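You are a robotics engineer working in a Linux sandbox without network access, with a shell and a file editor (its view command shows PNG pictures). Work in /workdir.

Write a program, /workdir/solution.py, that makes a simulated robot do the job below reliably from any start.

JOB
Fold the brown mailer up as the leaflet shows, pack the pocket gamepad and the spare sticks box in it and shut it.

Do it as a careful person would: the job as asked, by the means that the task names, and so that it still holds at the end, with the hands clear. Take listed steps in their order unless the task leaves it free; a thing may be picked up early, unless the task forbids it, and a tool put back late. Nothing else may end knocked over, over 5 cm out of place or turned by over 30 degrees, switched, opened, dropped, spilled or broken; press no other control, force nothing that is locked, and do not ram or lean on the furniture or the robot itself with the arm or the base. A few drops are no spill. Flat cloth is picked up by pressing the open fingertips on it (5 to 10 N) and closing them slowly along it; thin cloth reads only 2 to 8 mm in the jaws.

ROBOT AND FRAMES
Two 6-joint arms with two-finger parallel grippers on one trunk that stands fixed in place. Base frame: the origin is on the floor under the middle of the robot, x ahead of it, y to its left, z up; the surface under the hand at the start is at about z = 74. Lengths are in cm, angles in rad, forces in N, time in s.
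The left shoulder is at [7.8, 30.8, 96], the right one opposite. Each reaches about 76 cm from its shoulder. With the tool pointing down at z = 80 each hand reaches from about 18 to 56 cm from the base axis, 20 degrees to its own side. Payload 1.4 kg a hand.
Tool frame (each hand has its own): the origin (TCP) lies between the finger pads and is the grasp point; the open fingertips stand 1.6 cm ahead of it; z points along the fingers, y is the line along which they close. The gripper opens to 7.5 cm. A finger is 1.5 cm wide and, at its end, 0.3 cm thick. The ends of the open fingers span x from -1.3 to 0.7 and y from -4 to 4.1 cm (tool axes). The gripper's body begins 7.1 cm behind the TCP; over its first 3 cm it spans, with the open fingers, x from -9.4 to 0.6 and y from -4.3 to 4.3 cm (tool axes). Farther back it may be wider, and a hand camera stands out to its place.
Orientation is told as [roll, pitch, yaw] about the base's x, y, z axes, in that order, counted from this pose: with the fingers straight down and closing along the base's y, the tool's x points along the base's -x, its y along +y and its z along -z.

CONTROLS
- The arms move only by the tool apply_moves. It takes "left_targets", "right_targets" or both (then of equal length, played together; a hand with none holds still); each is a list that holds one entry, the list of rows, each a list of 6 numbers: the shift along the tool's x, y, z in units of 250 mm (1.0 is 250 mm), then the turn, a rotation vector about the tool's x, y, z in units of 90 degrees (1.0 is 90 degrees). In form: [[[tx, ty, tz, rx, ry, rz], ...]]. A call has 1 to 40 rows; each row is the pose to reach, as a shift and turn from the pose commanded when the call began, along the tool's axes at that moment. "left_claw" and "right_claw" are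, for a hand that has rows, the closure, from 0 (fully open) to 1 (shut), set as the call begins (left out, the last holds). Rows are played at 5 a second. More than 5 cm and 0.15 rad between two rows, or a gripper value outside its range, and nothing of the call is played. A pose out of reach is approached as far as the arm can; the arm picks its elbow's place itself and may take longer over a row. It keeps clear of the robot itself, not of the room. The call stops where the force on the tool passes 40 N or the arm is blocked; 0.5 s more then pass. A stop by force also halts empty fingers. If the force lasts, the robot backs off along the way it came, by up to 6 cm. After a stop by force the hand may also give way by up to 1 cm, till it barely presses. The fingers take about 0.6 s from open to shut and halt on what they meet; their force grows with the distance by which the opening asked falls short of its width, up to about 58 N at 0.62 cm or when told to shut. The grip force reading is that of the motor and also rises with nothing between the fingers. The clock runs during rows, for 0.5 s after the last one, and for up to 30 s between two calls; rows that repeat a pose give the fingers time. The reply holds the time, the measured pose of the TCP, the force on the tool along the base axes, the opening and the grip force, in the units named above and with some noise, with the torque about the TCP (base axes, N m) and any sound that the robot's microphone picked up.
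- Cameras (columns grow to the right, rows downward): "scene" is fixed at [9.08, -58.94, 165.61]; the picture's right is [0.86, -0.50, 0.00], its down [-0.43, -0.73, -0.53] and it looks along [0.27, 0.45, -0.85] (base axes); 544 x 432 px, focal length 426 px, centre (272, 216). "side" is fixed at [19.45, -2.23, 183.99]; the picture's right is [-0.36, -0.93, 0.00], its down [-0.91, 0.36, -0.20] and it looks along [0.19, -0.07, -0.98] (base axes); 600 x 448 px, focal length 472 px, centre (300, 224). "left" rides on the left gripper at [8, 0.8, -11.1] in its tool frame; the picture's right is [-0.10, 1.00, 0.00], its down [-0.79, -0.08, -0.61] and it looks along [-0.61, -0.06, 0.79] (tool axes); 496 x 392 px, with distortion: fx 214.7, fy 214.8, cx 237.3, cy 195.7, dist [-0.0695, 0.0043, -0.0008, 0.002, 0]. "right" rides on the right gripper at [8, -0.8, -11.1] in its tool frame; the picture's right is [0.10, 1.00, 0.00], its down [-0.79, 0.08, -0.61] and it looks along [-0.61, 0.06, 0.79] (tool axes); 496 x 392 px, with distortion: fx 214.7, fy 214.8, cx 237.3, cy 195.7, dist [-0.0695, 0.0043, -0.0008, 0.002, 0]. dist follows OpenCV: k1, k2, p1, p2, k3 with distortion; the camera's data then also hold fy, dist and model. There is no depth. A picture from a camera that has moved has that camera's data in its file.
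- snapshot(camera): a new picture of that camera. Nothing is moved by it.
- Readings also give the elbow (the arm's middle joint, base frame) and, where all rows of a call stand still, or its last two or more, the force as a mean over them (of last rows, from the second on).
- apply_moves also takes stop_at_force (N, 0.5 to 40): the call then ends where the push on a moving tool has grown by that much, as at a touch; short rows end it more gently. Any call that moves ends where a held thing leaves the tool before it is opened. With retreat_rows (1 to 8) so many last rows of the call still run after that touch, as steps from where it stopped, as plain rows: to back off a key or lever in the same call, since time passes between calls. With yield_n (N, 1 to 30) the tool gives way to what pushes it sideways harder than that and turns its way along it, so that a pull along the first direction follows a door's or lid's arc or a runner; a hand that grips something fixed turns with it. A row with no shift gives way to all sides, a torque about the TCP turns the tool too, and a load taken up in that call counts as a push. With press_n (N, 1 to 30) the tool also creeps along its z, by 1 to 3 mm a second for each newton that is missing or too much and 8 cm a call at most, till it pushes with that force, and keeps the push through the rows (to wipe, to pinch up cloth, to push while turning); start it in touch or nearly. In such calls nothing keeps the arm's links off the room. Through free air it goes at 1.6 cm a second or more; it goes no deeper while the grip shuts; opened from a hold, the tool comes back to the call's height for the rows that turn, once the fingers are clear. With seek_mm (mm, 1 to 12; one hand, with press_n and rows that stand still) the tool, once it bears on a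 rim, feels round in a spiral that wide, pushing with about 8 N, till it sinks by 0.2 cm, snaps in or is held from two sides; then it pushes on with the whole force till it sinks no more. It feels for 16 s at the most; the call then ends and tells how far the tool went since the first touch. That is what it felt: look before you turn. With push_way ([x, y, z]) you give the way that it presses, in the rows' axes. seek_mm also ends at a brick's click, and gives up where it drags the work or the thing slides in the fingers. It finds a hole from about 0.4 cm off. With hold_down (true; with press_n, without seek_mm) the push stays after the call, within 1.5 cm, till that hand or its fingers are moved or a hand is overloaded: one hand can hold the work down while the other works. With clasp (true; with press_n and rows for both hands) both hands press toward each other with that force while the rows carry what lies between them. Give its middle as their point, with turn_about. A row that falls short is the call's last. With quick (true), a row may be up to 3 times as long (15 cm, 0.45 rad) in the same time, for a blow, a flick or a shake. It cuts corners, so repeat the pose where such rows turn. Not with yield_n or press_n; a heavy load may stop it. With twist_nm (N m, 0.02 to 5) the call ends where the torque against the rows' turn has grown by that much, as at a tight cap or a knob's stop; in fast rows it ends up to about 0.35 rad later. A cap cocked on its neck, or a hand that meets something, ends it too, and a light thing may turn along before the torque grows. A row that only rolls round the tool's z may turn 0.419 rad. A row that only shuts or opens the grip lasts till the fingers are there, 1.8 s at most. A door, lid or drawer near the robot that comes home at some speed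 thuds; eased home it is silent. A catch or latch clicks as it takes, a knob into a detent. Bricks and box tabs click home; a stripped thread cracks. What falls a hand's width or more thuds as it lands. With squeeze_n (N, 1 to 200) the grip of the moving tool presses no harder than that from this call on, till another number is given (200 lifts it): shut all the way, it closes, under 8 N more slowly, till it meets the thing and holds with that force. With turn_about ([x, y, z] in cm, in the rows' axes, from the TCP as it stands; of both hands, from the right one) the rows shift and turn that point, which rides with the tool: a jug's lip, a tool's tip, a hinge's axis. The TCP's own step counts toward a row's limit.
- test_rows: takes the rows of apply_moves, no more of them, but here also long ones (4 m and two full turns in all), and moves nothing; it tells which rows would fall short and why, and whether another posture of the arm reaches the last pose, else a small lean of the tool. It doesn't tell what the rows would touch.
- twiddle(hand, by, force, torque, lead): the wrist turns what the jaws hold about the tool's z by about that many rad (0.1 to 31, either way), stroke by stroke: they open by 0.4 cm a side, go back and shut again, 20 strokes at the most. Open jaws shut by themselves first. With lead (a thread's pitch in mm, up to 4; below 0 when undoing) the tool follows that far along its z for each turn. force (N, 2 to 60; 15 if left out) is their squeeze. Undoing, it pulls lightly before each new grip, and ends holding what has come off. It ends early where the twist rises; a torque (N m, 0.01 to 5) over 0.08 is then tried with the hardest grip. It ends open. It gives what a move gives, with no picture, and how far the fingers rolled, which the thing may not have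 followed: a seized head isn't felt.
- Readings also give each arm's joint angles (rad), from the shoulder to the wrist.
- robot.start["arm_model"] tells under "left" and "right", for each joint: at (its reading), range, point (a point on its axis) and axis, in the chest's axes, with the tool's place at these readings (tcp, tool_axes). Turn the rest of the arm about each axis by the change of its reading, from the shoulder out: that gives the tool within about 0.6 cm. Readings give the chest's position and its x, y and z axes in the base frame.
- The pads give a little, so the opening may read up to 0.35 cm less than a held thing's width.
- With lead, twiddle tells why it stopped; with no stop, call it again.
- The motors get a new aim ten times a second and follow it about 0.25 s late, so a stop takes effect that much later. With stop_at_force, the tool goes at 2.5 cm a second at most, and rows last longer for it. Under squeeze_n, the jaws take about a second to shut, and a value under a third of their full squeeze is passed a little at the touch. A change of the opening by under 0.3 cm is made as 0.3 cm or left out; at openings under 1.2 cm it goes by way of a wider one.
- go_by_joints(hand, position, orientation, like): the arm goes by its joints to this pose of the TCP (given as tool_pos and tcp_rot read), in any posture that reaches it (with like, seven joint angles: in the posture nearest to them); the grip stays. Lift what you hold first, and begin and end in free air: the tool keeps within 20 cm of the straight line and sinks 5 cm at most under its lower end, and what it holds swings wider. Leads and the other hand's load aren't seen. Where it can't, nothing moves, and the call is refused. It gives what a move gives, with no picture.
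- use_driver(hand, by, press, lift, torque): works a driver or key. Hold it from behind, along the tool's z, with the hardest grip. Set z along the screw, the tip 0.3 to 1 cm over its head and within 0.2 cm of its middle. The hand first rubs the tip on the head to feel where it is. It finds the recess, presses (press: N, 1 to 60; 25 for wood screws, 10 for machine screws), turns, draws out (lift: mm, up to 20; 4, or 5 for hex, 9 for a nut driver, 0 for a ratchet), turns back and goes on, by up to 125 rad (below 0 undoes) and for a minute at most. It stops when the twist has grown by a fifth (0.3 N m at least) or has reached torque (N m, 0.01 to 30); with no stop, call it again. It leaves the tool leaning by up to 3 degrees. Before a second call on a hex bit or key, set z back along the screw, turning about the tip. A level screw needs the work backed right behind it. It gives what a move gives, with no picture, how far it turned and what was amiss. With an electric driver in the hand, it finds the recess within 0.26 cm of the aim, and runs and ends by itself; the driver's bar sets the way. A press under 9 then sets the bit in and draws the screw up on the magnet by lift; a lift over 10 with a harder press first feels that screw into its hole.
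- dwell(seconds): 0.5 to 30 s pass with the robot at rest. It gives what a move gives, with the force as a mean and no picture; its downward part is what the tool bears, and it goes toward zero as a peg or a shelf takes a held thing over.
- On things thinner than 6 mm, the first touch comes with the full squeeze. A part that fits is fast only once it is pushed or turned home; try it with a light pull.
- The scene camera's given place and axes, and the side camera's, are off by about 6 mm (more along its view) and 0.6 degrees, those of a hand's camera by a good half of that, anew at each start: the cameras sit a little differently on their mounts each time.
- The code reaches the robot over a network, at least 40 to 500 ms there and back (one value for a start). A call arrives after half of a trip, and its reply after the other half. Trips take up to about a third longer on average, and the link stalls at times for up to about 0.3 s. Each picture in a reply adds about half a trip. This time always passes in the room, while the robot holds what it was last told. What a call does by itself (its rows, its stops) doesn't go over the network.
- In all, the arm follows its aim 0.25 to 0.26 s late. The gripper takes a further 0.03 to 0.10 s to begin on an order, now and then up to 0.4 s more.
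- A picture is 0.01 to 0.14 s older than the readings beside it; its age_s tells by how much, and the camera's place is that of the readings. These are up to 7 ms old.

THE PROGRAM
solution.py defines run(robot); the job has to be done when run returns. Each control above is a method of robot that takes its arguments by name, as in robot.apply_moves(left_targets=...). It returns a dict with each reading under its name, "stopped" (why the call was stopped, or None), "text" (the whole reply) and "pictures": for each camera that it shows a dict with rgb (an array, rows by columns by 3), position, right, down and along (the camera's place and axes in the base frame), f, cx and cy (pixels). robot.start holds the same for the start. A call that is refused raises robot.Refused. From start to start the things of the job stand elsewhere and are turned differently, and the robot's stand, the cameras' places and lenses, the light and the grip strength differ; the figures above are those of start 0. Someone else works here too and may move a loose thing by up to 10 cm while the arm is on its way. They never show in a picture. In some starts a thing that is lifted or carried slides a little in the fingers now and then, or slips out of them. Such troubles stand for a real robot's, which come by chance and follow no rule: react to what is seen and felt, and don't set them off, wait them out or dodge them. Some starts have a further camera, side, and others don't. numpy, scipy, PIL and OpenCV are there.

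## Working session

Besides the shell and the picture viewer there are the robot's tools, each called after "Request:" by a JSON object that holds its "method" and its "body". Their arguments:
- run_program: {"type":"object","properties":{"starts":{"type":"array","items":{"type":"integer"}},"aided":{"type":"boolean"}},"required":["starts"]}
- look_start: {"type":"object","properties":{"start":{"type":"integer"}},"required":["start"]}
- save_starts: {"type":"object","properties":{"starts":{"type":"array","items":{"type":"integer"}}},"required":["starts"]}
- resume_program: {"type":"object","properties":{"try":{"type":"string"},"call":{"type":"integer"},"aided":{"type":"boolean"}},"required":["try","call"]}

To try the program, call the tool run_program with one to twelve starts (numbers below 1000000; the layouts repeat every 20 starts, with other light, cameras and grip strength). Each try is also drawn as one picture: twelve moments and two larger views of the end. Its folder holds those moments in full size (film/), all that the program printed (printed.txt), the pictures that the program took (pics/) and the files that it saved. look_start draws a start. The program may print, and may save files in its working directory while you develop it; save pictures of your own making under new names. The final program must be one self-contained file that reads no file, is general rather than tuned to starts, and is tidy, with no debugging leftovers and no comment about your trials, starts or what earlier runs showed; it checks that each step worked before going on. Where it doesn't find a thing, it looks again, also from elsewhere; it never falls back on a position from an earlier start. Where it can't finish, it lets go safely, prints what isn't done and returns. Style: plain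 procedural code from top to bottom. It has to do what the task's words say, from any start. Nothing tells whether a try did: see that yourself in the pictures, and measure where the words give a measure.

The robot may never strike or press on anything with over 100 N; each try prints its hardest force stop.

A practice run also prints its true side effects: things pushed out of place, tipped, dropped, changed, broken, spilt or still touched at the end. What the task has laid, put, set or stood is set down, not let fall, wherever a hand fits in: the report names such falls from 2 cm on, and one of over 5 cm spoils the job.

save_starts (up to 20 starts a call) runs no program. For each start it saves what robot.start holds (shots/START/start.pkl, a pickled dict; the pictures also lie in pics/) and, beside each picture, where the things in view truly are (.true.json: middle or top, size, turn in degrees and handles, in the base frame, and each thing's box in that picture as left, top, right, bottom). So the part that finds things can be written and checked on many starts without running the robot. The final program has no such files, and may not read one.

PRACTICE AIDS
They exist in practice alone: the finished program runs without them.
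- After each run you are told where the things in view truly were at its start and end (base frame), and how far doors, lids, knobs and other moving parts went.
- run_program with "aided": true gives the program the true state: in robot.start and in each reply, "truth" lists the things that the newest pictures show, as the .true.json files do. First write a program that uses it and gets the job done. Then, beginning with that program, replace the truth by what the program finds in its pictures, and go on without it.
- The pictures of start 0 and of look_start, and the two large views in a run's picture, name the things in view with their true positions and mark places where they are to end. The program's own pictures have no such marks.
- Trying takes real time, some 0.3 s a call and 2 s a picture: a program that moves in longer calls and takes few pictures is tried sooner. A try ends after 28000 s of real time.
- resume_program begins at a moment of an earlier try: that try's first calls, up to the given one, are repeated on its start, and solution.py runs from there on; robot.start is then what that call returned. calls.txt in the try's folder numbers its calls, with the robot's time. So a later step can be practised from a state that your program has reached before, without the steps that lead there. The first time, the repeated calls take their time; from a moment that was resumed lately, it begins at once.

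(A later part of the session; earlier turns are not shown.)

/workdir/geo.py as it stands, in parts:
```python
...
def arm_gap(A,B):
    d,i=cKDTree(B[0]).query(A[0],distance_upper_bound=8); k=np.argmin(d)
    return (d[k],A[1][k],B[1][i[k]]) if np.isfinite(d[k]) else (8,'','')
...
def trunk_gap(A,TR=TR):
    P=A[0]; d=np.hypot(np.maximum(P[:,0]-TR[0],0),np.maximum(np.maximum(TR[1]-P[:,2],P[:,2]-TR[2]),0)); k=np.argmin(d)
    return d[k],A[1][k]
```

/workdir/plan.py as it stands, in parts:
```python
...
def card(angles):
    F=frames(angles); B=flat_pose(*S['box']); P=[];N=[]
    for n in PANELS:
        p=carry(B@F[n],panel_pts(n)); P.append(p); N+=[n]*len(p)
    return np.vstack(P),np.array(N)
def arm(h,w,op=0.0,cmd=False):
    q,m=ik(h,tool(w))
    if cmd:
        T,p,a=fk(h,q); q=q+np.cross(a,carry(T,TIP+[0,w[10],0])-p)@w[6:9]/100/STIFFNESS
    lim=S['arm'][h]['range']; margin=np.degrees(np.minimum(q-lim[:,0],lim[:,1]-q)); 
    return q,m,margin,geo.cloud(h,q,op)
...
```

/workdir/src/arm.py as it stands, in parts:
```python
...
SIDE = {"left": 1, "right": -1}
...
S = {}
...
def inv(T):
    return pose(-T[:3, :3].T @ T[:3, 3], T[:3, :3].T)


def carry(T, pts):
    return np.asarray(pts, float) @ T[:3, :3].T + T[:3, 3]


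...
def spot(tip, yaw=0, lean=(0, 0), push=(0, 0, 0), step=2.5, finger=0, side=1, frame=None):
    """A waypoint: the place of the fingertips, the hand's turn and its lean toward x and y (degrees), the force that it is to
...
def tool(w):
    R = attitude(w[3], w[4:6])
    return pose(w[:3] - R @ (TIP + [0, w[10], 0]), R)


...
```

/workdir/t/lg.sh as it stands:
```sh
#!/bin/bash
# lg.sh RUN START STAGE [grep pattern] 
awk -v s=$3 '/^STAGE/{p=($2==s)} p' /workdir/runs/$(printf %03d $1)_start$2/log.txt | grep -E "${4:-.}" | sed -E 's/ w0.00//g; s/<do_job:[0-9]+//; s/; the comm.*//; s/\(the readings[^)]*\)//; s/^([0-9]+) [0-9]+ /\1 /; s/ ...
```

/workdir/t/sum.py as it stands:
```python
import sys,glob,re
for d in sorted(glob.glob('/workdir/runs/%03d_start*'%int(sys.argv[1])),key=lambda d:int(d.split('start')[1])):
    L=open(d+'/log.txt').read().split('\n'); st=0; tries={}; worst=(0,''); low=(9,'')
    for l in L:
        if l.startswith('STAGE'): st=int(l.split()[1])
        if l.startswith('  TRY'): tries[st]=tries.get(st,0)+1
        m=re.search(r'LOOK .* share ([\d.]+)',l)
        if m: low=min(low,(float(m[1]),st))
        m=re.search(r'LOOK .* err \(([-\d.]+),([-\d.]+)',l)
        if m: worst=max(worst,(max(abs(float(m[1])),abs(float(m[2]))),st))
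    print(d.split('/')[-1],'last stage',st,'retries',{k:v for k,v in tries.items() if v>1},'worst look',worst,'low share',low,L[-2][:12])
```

```bash
cd /workdir && python3 t/sum.py 73; for s in 0 9 5 17 16 2; do echo == $s; cat runs/073_start$s/printed.txt | cut -c1-260; grep PLACES runs/073_start$s/log.txt; done
```

```text
073_start0 last stage 5 retries {3: 2, 5: 6} worst look (0.19, 5) low share (0.98, 1) END 336.7
073_start2 last stage 17 retries {3: 2, 5: 2, 6: 2} worst look (24.16, 17) low share (0.3, 17) END 755.1
073_start5 last stage 9 retries {3: 2, 5: 2, 8: 4, 9: 6} worst look (0.21, 9) low share (0.98, 9) END 606.7
073_start6 last stage 20 retries {3: 2, 6: 2, 8: 2} worst look (0.52, 12) low share (0.82, 17) END 835.5
073_start8 last stage 20 retries {5: 3, 6: 2} worst look (0.46, 17) low share (0.8, 17) END 813.2
073_start9 last stage 5 retries {3: 2, 4: 2, 5: 6} worst look (0.26, 5) low share (0.99, 3) END 336.2
073_start16 last stage 15 retries {3: 2, 6: 2, 15: 6} worst look (0.85, 15) low share (0.94, 13) END 577.6
073_start17 last stage 20 retries {20: 6} worst look (0.58, 17) low share (0.78, 20) END 1040.6
== 0
stage 3 bring the mailer within reach took 2
lift the back wall: stopped in row 19 (right hand): the force on the tool passed its limit at 40 N (the readings are from after the stop); the commanded pose is now the measured one; trying again
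raise the lid: out of reach, approached as far as the arm can: row 8 (row 8: the arm would meet the robot's body; short by 1.8 cm and 0.07 rad); trying again
raise the lid: out of reach, approached as far as the arm can: row 8 (row 8: the arm would meet the robot's body; short by 2.5 cm and 0.087 rad); trying again
raise the lid: out of reach, approached as far as the arm can: row 8 (row 8: the arm would meet the robot's body; short by 0.5 cm and 0.017 rad); trying again
raise the lid: out of reach, approached as far as the arm can: row 8 (row 8: the arm would meet the robot's body; short by 0.8 cm and 0.035 rad); trying again
stage 5 re-placed
raise the lid: out of reach, approached as far as the arm can: row 8 (row 8: the arm would meet the robot's body; short by 0.6 cm and 0.017 rad); trying again
raise the lid: out of reach, approached as far as the arm can: row 8 (row 8: the arm would meet the robot's body; short by 0.5 cm and 0.017 rad); trying again
The job isn't done: couldn't raise the lid
  PLACES (27.5,-5.0,0.0) (38.0,-5.0,0.0)
== 9
stage 3 bring the mailer within reach took 2
stage 4 lift the back wall took 2
stage 5 re-placed
raise the lid: out of reach, approached as far as the arm can: row 8 (row 8: the arm would meet the robot's body; short by 2.6 cm and 0.087 rad); trying again
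raise the lid: out of reach, approached as far as the arm can: row 8 (row 8: the arm would meet the robot's body; short by 2.3 cm and 0.087 rad); trying again
raise the lid: out of reach, approached as far as the arm can: row 8 (row 8: the arm would meet the robot's body; short by 1.2 cm and 0.035 rad); trying again
raise the lid: out of reach, approached as far as the arm can: row 8 (row 8: the arm would meet the robot's body; short by 1.3 cm and 0.052 rad); trying again
stage 5 re-placed
raise the lid: out of reach, approached as far as the arm can: row 8 (row 8: the arm would meet the robot's body; short by 1.8 cm and 0.07 rad); trying again
raise the lid: out of reach, approached as far as the arm can: row 8 (row 8: the arm would meet the robot's body; short by 2.0 cm and 0.07 rad); trying again
The job isn't done: couldn't raise the lid
  PLACES (27.5,-3.4,0.0) (38.0,-3.4,0.0)
== 5
stage 3 bring the mailer within reach took 2
raise the lid: out of reach, approached as far as the arm can: row 8 (row 8: the arm would meet the robot's body; short by 0.4 cm and 0.017 rad); trying again
stage 5 raise the lid took 2
stage 8 re-placed
fold the front wall up: stopped in row 16 (left hand): the force on the tool passed its limit at 40 N (the readings are from after the stop); the commanded pose is now the measured one; trying again
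stage 8 re-placed
stage 8 fold the front wall up took 4
fold the back wall up: the right hand can't reach [ 60. -12.  87.]; trying again
fold the back wall up: the right hand can't reach [ 60. -12.  87.]; trying again
fold the back wall up: the right hand can't reach [ 60. -12.  88.]; trying again
stage 9 re-placed
fold the back wall up: stopped in row 11 (right hand): the arm was blocked; the commanded pose is now the measured one; trying again
fold the back wall up: the right hand can't reach [ 60. -13.  85.]; trying again
The job isn't done: couldn't fold the back wall up
  PLACES (27.5,-3.4,0.0) (38.0,-3.4,0.0)
== 17
shut the lid: the right hand can't reach [40.  3. 88.]; trying again
shut the lid: the right hand can't reach [40.  3. 88.]; trying again
shut the lid: the right hand can't reach [40.  3. 88.]; trying again
shut the lid: the right hand can't reach [40.  3. 88.]; trying again
shut the lid: the right hand can't reach [40.  3. 88.]; trying again
shut the lid: the right hand can't reach [40.  3. 88.]; trying again
The job isn't done: couldn't shut the lid
  PLACES (27.5,5.0,0.0) (38.0,5.0,0.0)
== 16
stage 3 bring the mailer within reach took 2
stage 6 bring the mailer within reach took 2
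pack the gamepad: the gamepad has gone; trying again
pack the gamepad: the gamepad has gone; trying again
pack the gamepad: the gamepad has gone; trying again
pack the gamepad: the gamepad has gone; trying again
pack the gamepad: the gamepad has gone; trying again
pack the gamepad: the gamepad has gone; trying again
The job isn't done: couldn't pack the gamepad
  PLACES (29.0,2.6,0.0) (38.0,2.6,0.0)
== 2
stage 3 bring the mailer within reach took 2
raise the lid: out of reach, approached as far as the arm can: row 8 (row 8: the arm would meet the robot's body; short by 0.4 cm and 0.017 rad); trying again
stage 5 raise the lid took 2
stage 6 bring the mailer within reach took 2
stage 14 re-placed
fold the lid's left wing: out of reach, approached as far as the arm can: row 8 (row 8: the arm would meet the other arm; short by 2.9 cm and 0.07 rad); trying again
The job isn't done: the mailer can't be made out
  PLACES (27.5,2.6,0.0) (38.0,2.6,0.0)
```

```bash
cd /workdir && cat geo.py; cat plan.py | head -60
```

```text
import numpy as np
from scipy.spatial import ConvexHull, cKDTree
import lib0 as L
from lib0 import pose,carry,inv,fk,S,rot
def surf(V,d=0.5):
    V=np.array(V,float); out=[]
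    for t in ConvexHull(V).simplices:
        a,b,c=V[t]; n=int(max(np.linalg.norm(a-b),np.linalg.norm(a-c),np.linalg.norm(b-c))/d)+1
        i,j=np.meshgrid(np.arange(n+1),np.arange(n+1)); k=i+j<=n
        out.append(a+np.outer(i[k]/n,b-a)+np.outer(j[k]/n,c-a))
    P=np.vstack(out); _,u=np.unique(np.round(P/(d*0.8)).astype(int),axis=0,return_index=True)
    return np.vstack([P[u],V])
def box(x,y,z): return [(a,b,c) for a in x for b in y for c in z]
def cyl(ax,c,r,lo,hi):
    t=np.arange(12)*np.pi/6; o=[]
    for e in (lo,hi):
        P=np.zeros((12,3)); P[:,(ax+1)%3]=r*np.cos(t); P[:,(ax+2)%3]=r*np.sin(t); P[:,ax]=e; o.append(P+c)
    return np.vstack(o)
FING=[[(.55,0,1.6),(-.5,0,1.6),(.55,.2,1.6),(-.5,.2,1.6),(.6,0,-1),(.6,.7,-1),(-2.5,0,-1),(-2.5,.3,-1)],
      [(.6,0,-1),(.6,.7,-1),(-2.5,0,-1),(-2.5,.3,-1),(.6,0,-5.2),(.6,2.5,-5.2),(-5.6,0,-5.2),(-5.6,2.2,-5.2)],
      box((-9,.6),(0,2.5),(-5.2,-6.3))]
BODY={'plate':box((-8.6,-.3),(-4.2,4.2),(-6.8,-8.8)),'motor':cyl(2,(-4.4,0,0),2.9,-8.8,-19.3),
      'stick':box((-2,8.5),(-.5,.5),(-11.8,-12.8))}
def camera(h): return carry(pose((8.9,.8*L.SIDE[h],-12.2),rot('y',-37.6)),box((-1.25,1.25),(-1.25,1.25),(-1.25,1.25)))
L5={'j6':cyl(0,(0,0,-7.4),3,3.5,8.6),'j5':cyl(1,(0,0,0),3.1,-3.6,3.6),'neck':box((-1,4.5),(-3,3),(0,-4.5))}
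FORE={'fore':box((0,22),(-3.2,3.2),(-2.3,2.3))}
_c={}
def pieces(h,q,opening=0.0,T=None):
    N,p,a=fk(h,q)
    G=np.eye(4) if T is None else T@inv(N)
    out={}
    for k,V in enumerate(FING):
        for s in (1,-1): out['f%d%+d'%(k,s)]=(N@pose((0,s*opening/2,0),np.diag([1,s,1])),V)
    for k,V in BODY.items(): out[k]=(N,V)
    out['cam'+h[0]]=(N,camera(h))
    x=a[4]*L.SIDE[h]; y=a[3]; F=pose(p[3],np.c_[x,y,np.cross(x,y)])
    for k,V in L5.items(): out[k]=(F,V)
    x=p[2]-p[3]; x/=np.linalg.norm(x); x=L.expm(a[3]*0.2)@x
    out['fore']=(pose(p[3],np.c_[x,y,np.cross(x,y)]),FORE['fore'])
    return {k:(G@F,V) for k,(F,V) in out.items()}
def cloud(h,q,opening=0.0,T=None):
    P=[];N=[]
    for k,(F,V) in pieces(h,q,opening,T).items():
        if k not in _c: _c[k]=surf(V,0.3 if k[:2]=='f0' else 0.6)
        P.append(carry(F,_c[k])); N+=[k]*len(_c[k])
    return np.vstack(P),np.array(N)
def arm_gap(A,B):
    d,i=cKDTree(B[0]).query(A[0],distance_upper_bound=8); k=np.argmin(d)
    return (d[k],A[1][k],B[1][i[k]]) if np.isfinite(d[k]) else (8,'','')
TR=[16.0,78.5,85.3]
def trunk_gap(A,TR=TR):
    P=A[0]; d=np.hypot(np.maximum(P[:,0]-TR[0],0),np.maximum(np.maximum(TR[1]-P[:,2],P[:,2]-TR[2]),0)); k=np.argmin(d)
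    return d[k],A[1][k]
import pickle, numpy as np, cv2, itertools
import lib0 as L, geo
from lib0 import *
np.set_printoptions(precision=1,suppress=True,linewidth=200)
class R: start=pickle.load(open('/workdir/shots/12/start.pkl','rb'))
begin(R); S['box']=np.array([35.,0,0])
for h in HANDS: S['errors'][h]=S['errors'][h]*0
_pp={}
def panel_pts(n,d=0.35):
    if n not in _pp:
        o=np.array(PANELS[n][3],np.float32); lo,hi=o.min(0),o.max(0)
        g=np.array([(x,y) for x in np.linspace(lo[0],hi[0],int((hi[0]-lo[0])/d)+2) for y in np.linspace(lo[1],hi[1],int((hi[1]-lo[1])/d)+2)])
        g=g[[cv2.pointPolygonTest(o,(float(x),float(y)),True)>-0.02 for x,y in g]]
        _pp[n]=np.c_[g,np.full(len(g),0.15)]
    return _pp[n]
def card(angles):
    F=frames(angles); B=flat_pose(*S['box']); P=[];N=[]
    for n in PANELS:
        p=carry(B@F[n],panel_pts(n)); P.append(p); N+=[n]*len(p)
    return np.vstack(P),np.array(N)
def arm(h,w,op=0.0,cmd=False):
    q,m=ik(h,tool(w))
    if cmd:
        T,p,a=fk(h,q); q=q+np.cross(a,carry(T,TIP+[0,w[10],0])-p)@w[6:9]/100/STIFFNESS
    lim=S['arm'][h]['range']; margin=np.degrees(np.minimum(q-lim[:,0],lim[:,1]-q)); 
    return q,m,margin,geo.cloud(h,q,op)
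def gaps(h,w,angles=None,op=0.0,other=None,skip=2.0,C=None):
    q,m,margin,A=arm(h,w,op)
    out={'reach':(-m if m>0.1 else margin.min()/5,'J%d'%margin.argmin())}
    out['trunk']=geo.trunk_gap(A)
    T=tool(w); depth=1.6-carry(inv(T),A[0])[:,2]
    far=depth>skip
    k=np.argmin(np.where(depth>4,A[0][:,2],99)); out['table']=(A[0][k,2]-74.3,A[1][k])
    if angles is not None or C is not None:
        C=card(angles) if C is None else C
        d,a,b=geo.arm_gap((A[0][far],A[1][far]),C); out['card']=(d-0.15,a+'/'+b)
    if other is not None:
        d,a,b=geo.arm_gap(A,other); out['arms']=(d-1,a+'/'+b)
    return out,A,q
def show(out): return ' '.join('%s %.1f %s'%(k,v[0],v[1]) for k,v in out.items() if v[0]<3)
def report(ws,angles=None,ops={},tag='',skip=2.0):
    C=card(angles) if angles is not None else None; A=None; txt=[]
    for h,w in ws.items():
        o,A,q=gaps(h,w,None,ops.get(h,0),A,skip,C); txt.append(h[0]+': '+show(o))
    print(tag,' | '.join(txt))
def draw(ws,angles,ops={},views=((-90,0),(0,0),(-90,89),(-135,30)),sc=9,centre=None):
    P=[card(angles)[0]]; names=card(angles)[1]; ids=np.array([list(PANELS).index(n) for n in names])
    col=[np.c_[60+ids*37%60,130+ids*53%70,190+ids*29%50]]
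    for h,w in ws.items():
        A=arm(h,w,ops.get(h,0))[3]; P.append(A[0]); k=np.array([sum(map(ord,n))*31%70 for n in A[1]])
        col.append(np.c_[k+(170 if h=='left' else 40),k+70,k+(40 if h=='left' else 170)])
    P=np.vstack(P)-(np.r_[S['box'][:2],84] if centre is None else centre); col=np.vstack(col); ims=[]
    for az,el in views:
        a,e=np.radians([az,el]); r=np.array([np.cos(a),np.sin(a),0]); f=np.array([-np.sin(a)*np.cos(e),np.cos(a)*np.cos(e),-np.sin(e)]); u=np.cross(r,f)
        im=np.full((340,460,3),255,np.uint8)
        for i in np.argsort(-P@f): cv2.circle(im,(int(230+sc*P[i]@r),int(200-sc*P[i]@u)),2,tuple(int(c) for c in col[i]),-1)
        ims.append(im)
    return np.hstack(ims)
def save(ims): cv2.imwrite('/workdir/t/a.png',np.vstack(ims))
```

```bash
cd /workdir && W=230 t/lg.sh 73 0 4 | head -30; W=230 t/lg.sh 73 0 5 | head -12; echo; W=230 t/lg.sh 73 6 5 | head -30
```

```text
STAGE 4 lift the back wall call 94
 TRY 1
95 travel:705<crack:944 | r(5.8,-11.0,7.2) off(.1,.3,.0) F(-2,-3,0) w7.51 
96 press_on:710<crack:945 | r(5.5,-11.1,1.1) off(-.2,.2,0) F(0,-1,2) w7.51 
97 press_on:713<crack:945 | r(5.3,-11.4,-.1) off(-.4,-.1,-.3) F(0,0,28) w7.51 
98 crack:953 | r(5.5,-11.3,-.1) off(-.1,0,-.3) F(4,2,26) w7.31 
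99 crack:958 BOX(26.7,-5.4,2.0,2.0) err(1.1,.3,-1.1) back=6 lid=-2 | r(7.1,-11.0,2.2) off(.0,.0,.0) F(1,0,1) w6.00 stopped in row 19 (right hand): the force on the tool passed its limit at 40 N 
101 let_go:730<withdraw:1275 BOX(26.4,-5.1,1.0,.0) err(1.4,.0,-.1) | r(6.9,-10.9,2.3) off(0,.1,.1) F(2,2,1) w7.48 
102 let_go:731<withdraw:1275 BOX(26.4,-5.1,.0,5.0) err(1.4,.0,.9) | r(2.3,-11.5,7.5) off(-.9,-.4,-.6) F(0,-2,-2) w7.51 
103 travel:705<withdraw:1276 | r(4.3,-23.3,13.9) off(-.5,-.3,-1.1) F(-2,0,0) w7.51 
105 travel:705<look:771 | l(4.5,22.1,15.0) off(-.1,.2,0) F(0,1,0) r(4.8,-23.3,14.8) off(0,-.2,-.2) F(3,0,0) w7.51 
 LOOK [27, 28] share 1.00 box (26.3,-5.2,.2) err (-.06,-.06,.18) back=6/7 floor=0/-99
STAGE 5 raise the lid call 108
 TRY 1
109 travel:705<raise_back:989 | l(-1.2,8.9,9.0) off(-.2,.1,-.3) F(1,1,2) r(4.0,-20.0,17.1) off(0,.0,.1) F(-2,-1,-1) 
110 press_on:710<raise_back:990 BOX(26.4,-5.1,.0,.0) err(-.1,-.1,.2) | l(-1.4,9.0,1.0) off(-.4,.2,-.2) F(2,2,4) 
111 press_on:713<raise_back:990 BOX(26.7,-5.5,.0,.0) err(-.4,.3,.2) | l(-.6,7.9,.8) off(.4,-.9,.5) F(-1,-1,17) left hand out of reach, approached as far as the arm can: row 8 (row 8: the arm would meet the robot's body; short by 1
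112 let_go:729<withdraw:1275 BOX(26.7,-5.7,1.0,2.0) err(-.4,.5,-.8) | l(-.3,7.5,1.1) off(.5,-.6,.8) F(0,1,-1) w0.41 
113 let_go:730<withdraw:1275 | l(.2,7.1,1.4) off(.9,-1.0,1.1) F(0,0,-2) w1.51 
114 let_go:731<withdraw:1275 BOX(26.7,-5.7,1.0,6.0) err(-.4,.5,-.8) | l(-1.0,12.2,6.1) off(.4,-.4,.5) F(1,-2,-3) w1.51 
115 travel:705<withdraw:1276 | l(5.9,21.9,15.1) off(.2,-.1,.1) F(-1,0,1) w1.51 
117 let_go:730<withdraw:1275 | r(4.1,-19.9,17.3) off(.1,.0,.3) F(-1,-1,0) w1.51 
118 let_go:731<withdraw:1275 | r(3.9,-19.9,24.0) off(-.1,0,.0) F(1,0,-1) w1.51 
119 travel:705<withdraw:1276 | r(6.6,-23.1,14.9) off(0,-.1,-.1) F(1,0,1) w1.51 

STAGE 5 raise the lid call 90
 TRY 1
91 travel:705<raise_back:989 | l(-1.5,8.7,8.9) off(-.5,-.1,-.4) F(-1,2,1) r(3.9,-20.1,16.7) off(-.1,-.1,-.3) F(-2,0,-1) 
92 press_on:710<raise_back:990 BOX(27.9,-3.3,-1.0,2.0) err(.1,.1,-.4) | l(-1.4,8.6,1.3) off(-.4,-.2,.1) F(1,1,3) 
93 press_on:713<raise_back:990 BOX(28.4,-3.9,-2.0,.0) err(-.4,.7,.6) | l(-.5,8.5,.6) off(.5,-.3,.3) F(-2,-2,18) 
94 raise_back:992 | r(23.7,-9.7,3.5) off(.0,.0,.1) F(0,-1,1) 
95 raise_back:994 | r(22.9,-9.8,.1) off(.5,-.1,-.2) F(6,1,-2) 
96 raise_back:995 BOX(28.0,-3.9,-4.0,.0) err(.3,.2,2.6) back=20 lid=1 wingR=2 | r(21.2,-10.5,3.0) off(-.5,-.7,-.6) F(8,-1,-1) 
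97 raise_back:996 back=92 lid=8 | r(3.5,-9.7,14.3) off(.0,.0,-.2) F(6,1,0) 
99 raise_back:999 back=43 lid=1 | r(17.9,-10.0,15.2) off(-.2,-.3,-.2) F(-5,-1,-3) 
100 lift_off:722<raise_back:1000 | l(-.9,8.8,5.4) off(.1,-.2,.1) F(-1,0,-3) 
101 travel:705<look:771 | l(4.1,23.1,14.9) off(-.1,.0,-.1) F(-2,0,1) r(4.2,-21.9,15.1) off(-.1,.0,.1) F(2,-1,0) 
 LOOK [24, 25] share 0.99 box (28.0,-3.9,-4.7) err (.13,.06,.29) back=46/42 floor=0/-99
```

```bash
cd /workdir && cat > t/h1.py <<'E'
import sys; sys.path.insert(0,'/workdir')
from plan import *
import itertools
S['box']=np.array([27.,-5,0]); 
def ev(w,h,C):
    q,m,margin,A=arm(h,w,0.2,True); t=geo.trunk_gap(A)
    q,m2,margin2,A=arm(h,w,0.2)
    depth=1.6-carry(inv(tool(w)),A[0])[:,2]; far=depth>2
    c=geo.arm_gap((A[0][far],A[1][far]),C)
    return t,c,min(margin.min(),margin2.min()),max(m,m2)
for bx,by in ((26.3,-5.2),(27.9,-3.3),(27.5,2.6),(27.5,5)):
  S['box']=np.array([bx,by,0]); C=card(dict(back=100,lid=8)); h='left' if by<0 else 'right'
  print(bx,by,h)
  for X,Y,yaw,lean in [(-1,8.8,-94,(-6,40)),(0.5,8.8,-94,(-6,40)),(-1,8.8,-94,(0,40)),(0,8.8,-90,(0,50)),(0,8.8,75,(0,30)),(1,8.8,75,(0,30)),(1,8.8,75,(-5,20)),(1.5,8.8,70,(0,30)),(1,8.8,60,(0,30)),(2,8.8,75,(-4,25)),(1,12,-90,(0,40)),(1,11,75,(0,20))]:
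    w=spot((X,Y,0.3),yaw,lean,(0,0,-14),side=SIDE[h]); t,c,mg,m=ev(w,h,C)
    print('  ',X,Y,yaw,lean,'trunk %.1f %s card %.1f %s/%s margin %.0f miss %.1f'%(*t,*c,mg,m))
E
python3 t/h1.py
```

```text
26.3 -5.2 left
   -1 8.8 -94 (-6, 40) trunk 0.5 plate card 0.7 plate/wingL margin 21 miss 0.0
   0.5 8.8 -94 (-6, 40) trunk 1.9 plate card 0.1 plate/wingL margin 23 miss 0.0
   -1 8.8 -94 (0, 40) trunk 1.7 plate card 0.0 plate/wingL margin 25 miss 0.0
   0 8.8 -90 (0, 50) trunk 2.6 plate card 0.1 plate/wingL margin 22 miss 0.0
   0 8.8 75 (0, 30) trunk 3.5 plate card 0.4 plate/wingL margin 7 miss 0.0
   1 8.8 75 (0, 30) trunk 4.5 plate card 0.5 f2-1/backL margin 8 miss 0.0
   1 8.8 75 (-5, 20) trunk 3.0 caml card 0.1 plate/wingL margin 3 miss 0.0
   1.5 8.8 70 (0, 30) trunk 4.5 caml card 0.1 f1-1/backL margin 14 miss 0.0
   1 8.8 60 (0, 30) trunk 2.5 caml card 0.1 f1-1/backL margin 23 miss 0.0
   2 8.8 75 (-4, 25) trunk 4.4 caml card 0.2 f2-1/wingL margin 6 miss 0.0
   1 12 -90 (0, 40) trunk 3.8 plate card 0.0 plate/wingL margin 26 miss 0.0
   1 11 75 (0, 20) trunk 4.6 plate card 0.8 plate/wingL margin 9 miss 0.0
27.9 -3.3 left
   -1 8.8 -94 (-6, 40) trunk 1.9 plate card 0.7 plate/wingL margin 21 miss 0.0
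   0.5 8.8 -94 (-6, 40) trunk 3.3 plate card 0.1 plate/wingL margin 24 miss 0.0
   -1 8.8 -94 (0, 40) trunk 3.2 plate card 0.0 plate/wingL margin 26 miss 0.0
   0 8.8 -90 (0, 50) trunk 4.2 plate card 0.1 plate/wingL margin 24 miss 0.0
   0 8.8 75 (0, 30) trunk 5.2 plate card 0.4 plate/wingL margin 13 miss 0.0
   1 8.8 75 (0, 30) trunk 6.2 plate card 0.5 f2-1/backL margin 14 miss 0.0
   1 8.8 75 (-5, 20) trunk 4.6 caml card 0.1 plate/wingL margin 9 miss 0.0
   1.5 8.8 70 (0, 30) trunk 6.2 caml card 0.1 f1-1/backL margin 19 miss 0.0
   1 8.8 60 (0, 30) trunk 4.2 caml card 0.1 f1-1/backL margin 29 miss 0.0
   2 8.8 75 (-4, 25) trunk 6.0 caml card 0.2 f2-1/wingL margin 12 miss 0.0
   1 12 -90 (0, 40) trunk 5.4 plate card 0.0 plate/wingL margin 28 miss 0.0
   1 11 75 (0, 20) trunk 6.3 plate card 0.8 plate/wingL margin 15 miss 0.0
27.5 2.6 right
   -1 8.8 -94 (-6, 40) trunk 1.5 plate card 0.7 plate/wingR margin 19 miss 0.0
   0.5 8.8 -94 (-6, 40) trunk 2.9 plate card 0.1 plate/wingR margin 22 miss 0.0
   -1 8.8 -94 (0, 40) trunk 2.9 plate card 0.0 plate/wingR margin 24 miss 0.0
   0 8.8 -90 (0, 50) trunk 3.8 plate card 0.1 plate/wingR margin 22 miss 0.0
   0 8.8 75 (0, 30) trunk 4.9 plate card 0.4 plate/wingR margin 14 miss 0.0
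   1 8.8 75 (0, 30) trunk 5.8 plate card 0.5 f2+1/backR margin 15 miss 0.0
   1 8.8 75 (-5, 20) trunk 4.3 camr card 0.1 plate/wingR margin 10 miss 0.0
   1.5 8.8 70 (0, 30) trunk 5.9 camr card 0.1 f1+1/backR margin 20 miss 0.0
   1 8.8 60 (0, 30) trunk 3.9 camr card 0.1 f1+1/backR margin 30 miss 0.0
   2 8.8 75 (-4, 25) trunk 5.7 camr card 0.2 plate/wingR margin 13 miss 0.0
   1 12 -90 (0, 40) trunk 5.0 plate card 0.0 plate/wingR margin 27 miss 0.0
   1 11 75 (0, 20) trunk 6.0 plate card 0.8 plate/wingR margin 16 miss 0.0
27.5 5 right
   -1 8.8 -94 (-6, 40) trunk 1.6 plate card 0.7 plate/wingR margin 23 miss 0.0
   0.5 8.8 -94 (-6, 40) trunk 2.9 plate card 0.1 plate/wingR margin 25 miss 0.0
   -1 8.8 -94 (0, 40) trunk 2.8 plate card 0.0 plate/wingR margin 27 miss 0.0
   0 8.8 -90 (0, 50) trunk 3.7 plate card 0.1 plate/wingR margin 24 miss 0.0
   0 8.8 75 (0, 30) trunk 4.7 plate card 0.4 plate/wingR margin 9 miss 0.0
   1 8.8 75 (0, 30) trunk 5.7 plate card 0.5 f2+1/backR margin 10 miss 0.0
   1 8.8 75 (-5, 20) trunk 4.2 camr card 0.1 plate/wingR margin 5 miss 0.0
   1.5 8.8 70 (0, 30) trunk 5.7 camr card 0.1 f1+1/backR margin 16 miss 0.0
   1 8.8 60 (0, 30) trunk 3.7 camr card 0.1 f1+1/backR margin 25 miss 0.0
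   2 8.8 75 (-4, 25) trunk 5.6 camr card 0.2 plate/wingR margin 8 miss 0.0
   1 12 -90 (0, 40) trunk 4.9 plate card 0.0 plate/wingR margin 29 miss 0.0
   1 11 75 (0, 20) trunk 5.8 plate card 0.8 plate/wingR margin 11 miss 0.0
```

```bash
cd /workdir && cat > t/h2.py <<'E'
import sys; sys.path.insert(0,'/workdir')
from plan import *
from scipy.spatial import cKDTree
cases=[]
for bx,by in ((25.8,-5.2),(25.8,4.5)):
  S['box']=np.array([bx,by,0]); cases.append((S['box'].copy(),cKDTree(card(dict(back=100,lid=8))[0]),'left' if by<0 else 'right'))
def ev(p):
    X,Y,yaw,lx,ly=p; T=[];Cc=[];M=[]
    for b,C,h in cases:
        S['box']=b; w=spot((X,Y,0.3),yaw,(lx,ly),(0,0,-14),side=SIDE[h])
        q,m,margin,A=arm(h,w,0.2,True); T.append(geo.trunk_gap(A)[0])
        q,m2,margin2,A=arm(h,w,0.2); depth=1.6-carry(inv(tool(w)),A[0])[:,2]
        Cc.append(C.query(A[0][depth>2],distance_upper_bound=4)[0].min()); M.append(min(margin.min(),margin2.min())-50*max(m,m2))
    return min(T),min(Cc),min(M)
rng=np.random.default_rng(0)
for Y,yaws in ((8.8,(40,80)),(8.8,(-110,-60)),(10.5,(40,80)),(12,(40,80))):
  lo=np.array([-3,Y,yaws[0],-8,5]); hi=np.array([3,Y,yaws[1],12,45]); best=(-9,None,None)
  for i in range(260):
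    p=rng.uniform(lo,hi) if i<80 else np.clip(best[1]+rng.normal(size=5)*(hi-lo)*0.08,lo,hi)
    t,c,m=ev(p); s=min(t-1.6,c*1.3,(m-6)/6)
    if s>best[0]: best=(s,p,(t,c,m))
  print(np.round(best[0],2),best[1],np.round(best[2],1))
E
time python3 t/h2.py
```

```text
1.03 [-0.7  8.8 72.2  7.8 31.5] [ 4.2  0.8 12.3]
0.14 [  0.5   8.8 -73.   -6.1  45. ] [ 1.9  0.1 21.5]
1.44 [ 0.1 10.5 69.4  4.9 25.4] [ 4.2  1.1 16.7]
1.78 [ 0.  12.  69.8  3.8 20.6] [ 3.8  1.4 17. ]
real	0m27.656s
user	0m27.287s
sys	0m0.509s
```

```bash
cd /workdir && W=170 t/lg.sh 73 5 7 "crack|LOOK|TRY"; W=170 t/lg.sh 73 5 8 "raise_front:1|LOOK|TRY|NEST" | grep -v travel | head -60
```

```text
 TRY 1
130 travel:705<crack:944 | r(-6.8,-4.8,6.8) off(-.8,.2,-.4) F(-2,-3,1) w7.49 
131 press_on:710<crack:945 | r(-6.5,-4.6,.8) off(-.5,.4,-.3) F(0,1,2) w7.49 
132 press_on:713<crack:945 | r(-6.0,-5.9,.1) off(.1,-.9,-.1) F(-2,0,29) w7.49 
133 crack:952 | r(-5.9,-5.8,.3) off(.1,-.8,.2) F(3,1,25) w7.49 
134 crack:953 | r(-5.9,-5.6,.3) off(.0,-.6,.2) F(-5,-1,23) w7.27 
135 crack:958 BOX(37.4,-3.6,1.0,.0) err(-.2,-.1,.1) front=10 | r(-3.6,-5.4,-.6) off(1.8,-.3,-.8) F(-6,0,16) w2.92 
136 let_go:729<crack:960 BOX(38.1,-3.4,2.0,.0) err(-.9,-.3,-.9) | r(-2.8,-5.5,.2) off(1.1,-.2,0) F(3,2,-2) w3.22 
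137 let_go:730<crack:960 | r(-3.0,-5.6,.7) off(.9,-.3,.5) F(0,-0,-1) w7.51 
138 let_go:731<crack:960 | r(.2,-5.7,4.9) off(.7,-.4,.9) F(-2,-2,-1) w7.51 
 LOOK [30, 31] share 0.99 box (38.0,-3.5,1.9) err (-.05,-.15,-.14) back=41/38 front=12/10
 TRY 1
144 press_on:710<raise_front:1012 | l(2.3,3.8,1.1) off(-.2,-.2,-.1) F(1,1,2) 
145 press_on:713<raise_front:1012 | l(2.6,3.6,.7) off(.1,-.4,.4) F(-3,0,23) 
146 raise_front:1013 | r(-13.9,-2.8,2.0) off(-.3,-.2,-.2) F(0,0,2) 
147 raise_front:1015 | r(-12.2,-2.6,.6) off(.3,.0,0) F(-2,0,1) 
148 raise_front:1017 BOX(38.8,-3.6,5.0,.0) err(-.8,.1,-3.1) | r(.0,-3.1,3.0) off(2.6,-.5,-.3) F(-2,-1,1) 
149 raise_front:1018 | r(1.0,-4.1,1.2) off(3.1,-1.4,-1.5) F(-2,0,1) 
150 raise_front:1019 | r(-8.0,-2.6,11.1) off(.4,.0,.2) F(0,-0,-2) 
151 lift_off:722<raise_front:1020 | l(3.0,3.7,9.1) off(.1,0,-.2) F(2,-1,-2) 
 LOOK [32, 33] share 0.99 box (38.9,-3.6,4.9) err (.06,.09,-.14) back=41/39 front=10/10
 TRY 2
158 press_on:710<raise_front:1012 | l(2.1,3.8,1.2) off(-.4,-.2,0) F(0,0,3) 
159 press_on:713<raise_front:1012 BOX(39.2,-3.9,5.0,.0) err(-.3,.3,-.1) | l(2.6,3.7,.5) off(.2,-.3,.2) F(0,0,23) 
160 raise_front:1013 | r(-13.6,-2.7,2.1) off(-.1,-.1,-.1) F(0,0,2) 
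161 raise_front:1015 | r(-12.5,-2.5,.5) off(.1,.1,-.1) F(-2,0,1) 
162 raise_front:1017 BOX(39.6,-4.0,7.0,.0) err(-.7,.4,-2.1) | r(-.2,-3.1,3.1) off(2.3,-.3,-.3) F(-3,-1,1) 
163 raise_front:1018 | r(.8,-4.2,1.2) off(3.0,-1.3,-1.5) F(-1,-1,1) 
164 raise_front:1019 | r(-8.3,-2.4,11.0) off(.1,.2,.1) F(-2,-1,-2) 
165 lift_off:722<raise_front:1020 | l(2.9,3.9,9.0) off(.0,.2,-.3) F(2,-2,-2) 
 LOOK [34, 35] share 0.99 box (39.7,-4.0,7.1) err (.03,.01,.11) back=41/39 front=8/10
 NESTED bring the mailer within reach (39.7,-4.0,7.1)
 LOOK [36, 37] share 0.99 box (38.3,-3.4,2.5) err (.01,-.02,.46) back=40/39 front=10/10
 TRY 3
187 press_on:710<raise_front:1012 | l(2.3,3.8,1.1) off(-.2,-.2,-.1) F(2,0,2) 
188 press_on:713<raise_front:1012 | l(2.3,3.8,.5) off(-.1,-.2,.2) F(-3,1,24) 
189 raise_front:1013 | r(-13.8,-2.7,2.2) off(-.3,-.1,.0) F(0,-1,3) 
190 raise_front:1015 | r(-12.2,-2.6,.5) off(.3,.1,-.1) F(-2,-2,1) 
191 raise_front:1017 BOX(40.8,-3.7,14.0,.0) err(-2.5,.3,-11.5) back=40 front=15 | r(-8.9,-4.8,3.5) off(.0,.0,.0) F(0,0,0) stopped in row 16 (left hand): the force on the 
 LOOK [38, 39] share 0.99 box (40.7,-3.8,14.3) err (-.02,-.09,.28) back=43/40 front=16/15
 NESTED bring the mailer within reach (40.7,-3.8,14.3)
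 LOOK [40, 41] share 0.99 box (38.8,-3.4,4.0) err (-.01,-.01,-.01) back=40/38 front=16/15
 LOOK [42, 43] share 0.99 box (38.4,-3.4,2.1) err (.04,-.00,.08) back=40/38 front=15/15
 TRY 4
231 press_on:710<raise_front:1012 | l(2.6,4.2,1.2) off(.1,.2,0) F(0,1,1) 
232 press_on:713<raise_front:1012 | l(2.6,3.7,.5) off(.1,-.3,.2) F(1,3,27) 
233 raise_front:1013 | r(-13.8,-2.5,2.1) off(-.3,.1,-.1) F(1,0,2) 
234 raise_front:1015 | r(-12.2,-2.8,.6) off(.3,-.2,0) F(-2,0,2) 
235 raise_front:1017 BOX(39.2,-3.8,5.0,.0) err(-.8,.4,-2.9) front=135 | r(-2.4,-3.1,3.2) off(.1,-.5,-.2) F(-8,-2,7) 
236 raise_front:1018 front=144 frontL=-22 frontR=-22 | r(-2.0,-3.1,2.8) off(.0,-.5,.1) F(-9,-1,12) 
237 raise_front:1019 front=81 frontL=-7 frontR=-7 | r(-8.1,-2.8,11.0) off(.3,-.2,.2) F(0,0,-3) 
238 lift_off:722<raise_front:1020 | l(2.7,3.8,9.3) off(-.1,.1,.0) F(1,0,-2) 
 LOOK [44, 45] share 0.99 box (39.2,-3.8,5.4) err (-.01,-.03,.44) back=40/39 front=80/81
```

```bash
cd /workdir && for s in 6 8 17 16 2; do echo == $s;  W=170 t/lg.sh 73 $s 7 " crack:|LOOK|TRY"; W=170 t/lg.sh 73 $s 8 " raise_front:1|LOOK|TRY|NEST" | grep -v travel | head -16; done
```

```text
== 6
 TRY 1
129 crack:952 | r(-6.1,-5.6,.3) off(0,-.6,.1) F(4,1,26) w7.48 
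130 crack:953 | r(-6.1,-5.4,.3) off(-.2,-.4,.1) F(-3,0,26) w7.27 
131 crack:958 front=38 | r(-5.8,-5.5,.3) off(-.3,-.5,.1) F(-6,1,22) w5.89 
 LOOK [30, 31] share 0.99 box (38.1,-3.4,.5) err (.04,.04,.46) back=38/38 front=14/15
 TRY 1
142 raise_front:1013 | r(-14.1,-2.5,1.8) off(-.6,.1,-.3) F(1,-1,2) 
143 raise_front:1015 | r(-12.2,-2.6,.8) off(.3,0,.1) F(-3,-1,1) 
144 raise_front:1017 BOX(39.3,-3.7,5.0,.0) err(-1.2,.3,-4.5) front=113 | r(-3.6,-3.6,2.9) off(-1.1,-1.0,-.5) F(-9,-2,5) 
145 raise_front:1018 | r(-4.3,-4.2,1.1) off(-2.2,-1.6,-1.6) F(-10,0,7) 
146 raise_front:1019 front=63 | r(-7.9,-2.6,11.1) off(.5,0,.3) F(-1,1,-2) 
 LOOK [32, 33] share 0.99 box (39.6,-3.7,6.3) err (.06,-.03,.28) back=41/39 front=63/63
 NESTED bring the mailer within reach (39.6,-3.7,6.3)
 LOOK [34, 35] share 0.98 box (38.7,-3.6,3.3) err (.23,.01,.32) back=40/39 front=62/62
 LOOK [36, 37] share 0.99 box (38.3,-3.4,1.8) err (.10,.14,-.21) back=40/39 front=63/62
 TRY 2
179 raise_front:1013 | r(-10.4,-2.8,5.6) off(-.1,-.2,-.1) F(0,-1,2) 
180 raise_front:1015 | r(-9.5,-2.7,4.1) off(-.2,-.1,-.1) F(-4,-2,2) 
181 raise_front:1017 front=138 frontL=-6 frontR=-6 | r(-2.3,-2.5,3.9) off(.3,.1,.6) F(-7,-1,8) 
182 raise_front:1018 front=150 frontL=-38 frontR=-38 | r(-1.6,-2.5,3.1) off(.4,.1,.4) F(-7,0,13) 
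183 raise_front:1019 front=85 frontL=-16 frontR=-16 | r(-8.4,-2.4,11.1) off(0,.2,.2) F(-1,0,-1) 
== 8
 TRY 1
168 crack:952 | r(-5.9,-5.0,.2) off(.1,0,-.0) F(4,2,24) w7.50 
169 crack:953 | r(-5.8,-5.0,.2) off(.2,0,.0) F(-4,0,22) w7.39 
170 crack:958 front=41 | r(-5.1,-5.1,.2) off(0,-.1,.0) F(-8,2,19) w6.38 
 LOOK [37, 38] share 0.99 box (37.9,-5.2,1.5) err (-.02,-.06,.49) back=40/39 front=16/16
 TRY 1
181 raise_front:1013 | r(-13.8,-2.6,2.0) off(-.3,0,-.1) F(1,-1,3) 
182 raise_front:1015 | r(-12.2,-2.7,.6) off(.2,-.1,-.1) F(-4,0,2) 
183 raise_front:1017 BOX(38.2,-5.2,3.0,.0) err(-.3,.0,-1.5) front=138 frontL=-6 frontR=-6 | r(-2.0,-2.7,3.8) off(.6,-.1,.4) F(-7,-2,7) 
184 raise_front:1018 front=149 frontL=-34 frontR=-34 | r(-1.5,-2.7,3.1) off(.5,-.1,.4) F(-8,-2,13) 
185 raise_front:1019 front=84 frontL=-14 frontR=-14 | r(-8.1,-2.5,10.9) off(.3,.1,.0) F(-1,0,-2) 
 LOOK [39, 40] share 0.98 box (38.3,-5.3,3.0) err (.06,.01,-.01) back=41/39 front=79/84
== 17
 TRY 1
146 crack:953 | l(-5.9,5.0,.3) off(.1,0,.1) F(-6,0,26) w7.03 
147 crack:958 front=45 | l(-5.2,5.3,.4) off(-.3,.3,.2) F(-3,-4,21) w6.54 
 LOOK [36, 37] share 0.99 box (37.1,5.2,.5) err (.09,-.08,-.46) back=41/40 front=17/18
 TRY 1
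158 raise_front:1013 | l(-13.6,2.8,1.9) off(-.2,.2,-.3) F(0,1,3) 
159 raise_front:1015 | l(-12.2,2.4,.8) off(.2,-.2,.2) F(-4,1,1) 
160 raise_front:1017 BOX(37.4,5.6,-1.0,.0) err(-.3,-.4,1.5) front=138 frontL=-5 frontR=-5 | l(-1.9,2.6,3.8) off(.6,0,.5) F(-7,2,7) 
161 raise_front:1018 front=147 frontL=-28 frontR=-28 | l(-1.4,2.6,3.2) off(.6,0,.5) F(-7,1,14) 
162 raise_front:1019 front=84 frontL=-12 frontR=-12 | l(-8.2,2.4,11.0) off(.2,-.2,.1) F(0,-1,-4) 
 LOOK [38, 39] share 0.99 box (37.5,5.6,-.6) err (.13,.00,.40) back=41/40 front=80/84
== 16
 TRY 1
131 crack:952 | l(-5.9,5.1,.2) off(.1,.1,.1) F(5,-4,25) w7.50 
132 crack:953 | l(-5.9,5.0,.3) off(.0,0,.1) F(-3,-2,22) w7.15 
133 crack:958 front=40 | l(-5.0,5.3,.3) off(.1,.3,.1) F(-5,-2,20) w6.39 
 LOOK [32, 33] share 0.99 box (37.6,2.8,.7) err (-.14,.11,-.31) back=38/38 front=16/16
 TRY 1
144 raise_front:1013 | l(-13.7,2.7,2.0) off(-.4,.1,-.2) F(-1,0,2) 
145 raise_front:1015 | l(-12.1,2.7,.6) off(.3,.1,-.1) F(-3,1,1) 
146 raise_front:1017 front=136 frontL=-2 frontR=-2 | l(-2.2,2.6,3.6) off(.3,0,.2) F(-7,1,6) 
147 raise_front:1018 front=145 frontL=-24 frontR=-24 | l(-1.9,2.7,2.9) off(.1,.1,.2) F(-8,1,12) 
148 raise_front:1019 front=82 frontL=-8 frontR=-8 | l(-8.1,2.7,11.1) off(.3,.1,.3) F(0,0,-2) 
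 LOOK [34, 35] share 0.98 box (38.1,3.2,-.2) err (-.08,.08,-.24) back=38/38 front=79/82
== 2
 TRY 1
181 crack:952 | l(-6.1,5.1,.1) off(-.1,.0,-.1) F(5,-3,24) w7.49 
182 crack:953 | l(-5.9,4.9,.2) off(.0,-.1,0) F(-4,-1,22) w7.27 
183 crack:958 front=42 | l(-5.2,5.4,.1) off(-.2,.4,-.1) F(-7,-1,19) w6.19 
 LOOK [42, 43] share 0.99 box (37.6,2.7,.0) err (.07,-.06,.00) back=40/39 front=16/17
 TRY 1
194 raise_front:1013 | l(-13.7,2.6,1.9) off(-.3,.0,-.2) F(1,0,2) 
195 raise_front:1015 | l(-12.2,2.6,.7) off(.2,.0,.0) F(-2,0,1) 
196 raise_front:1017 BOX(38.1,3.2,-2.0,.0) err(-.5,-.5,2.0) front=135 frontR=-2 | l(-2.4,2.9,3.5) off(.1,.3,.1) F(-6,2,5) 
197 raise_front:1018 front=145 frontL=-24 frontR=-24 | l(-1.9,2.8,2.9) off(.1,.2,.2) F(-6,1,14) 
198 raise_front:1019 front=82 frontL=-8 frontR=-8 | l(-8.0,2.6,11.1) off(.4,0,.3) F(0,0,-2) 
 LOOK [44, 45] share 0.99 box (38.1,3.3,-1.5) err (.03,.10,.50) back=41/40 front=81/82
```

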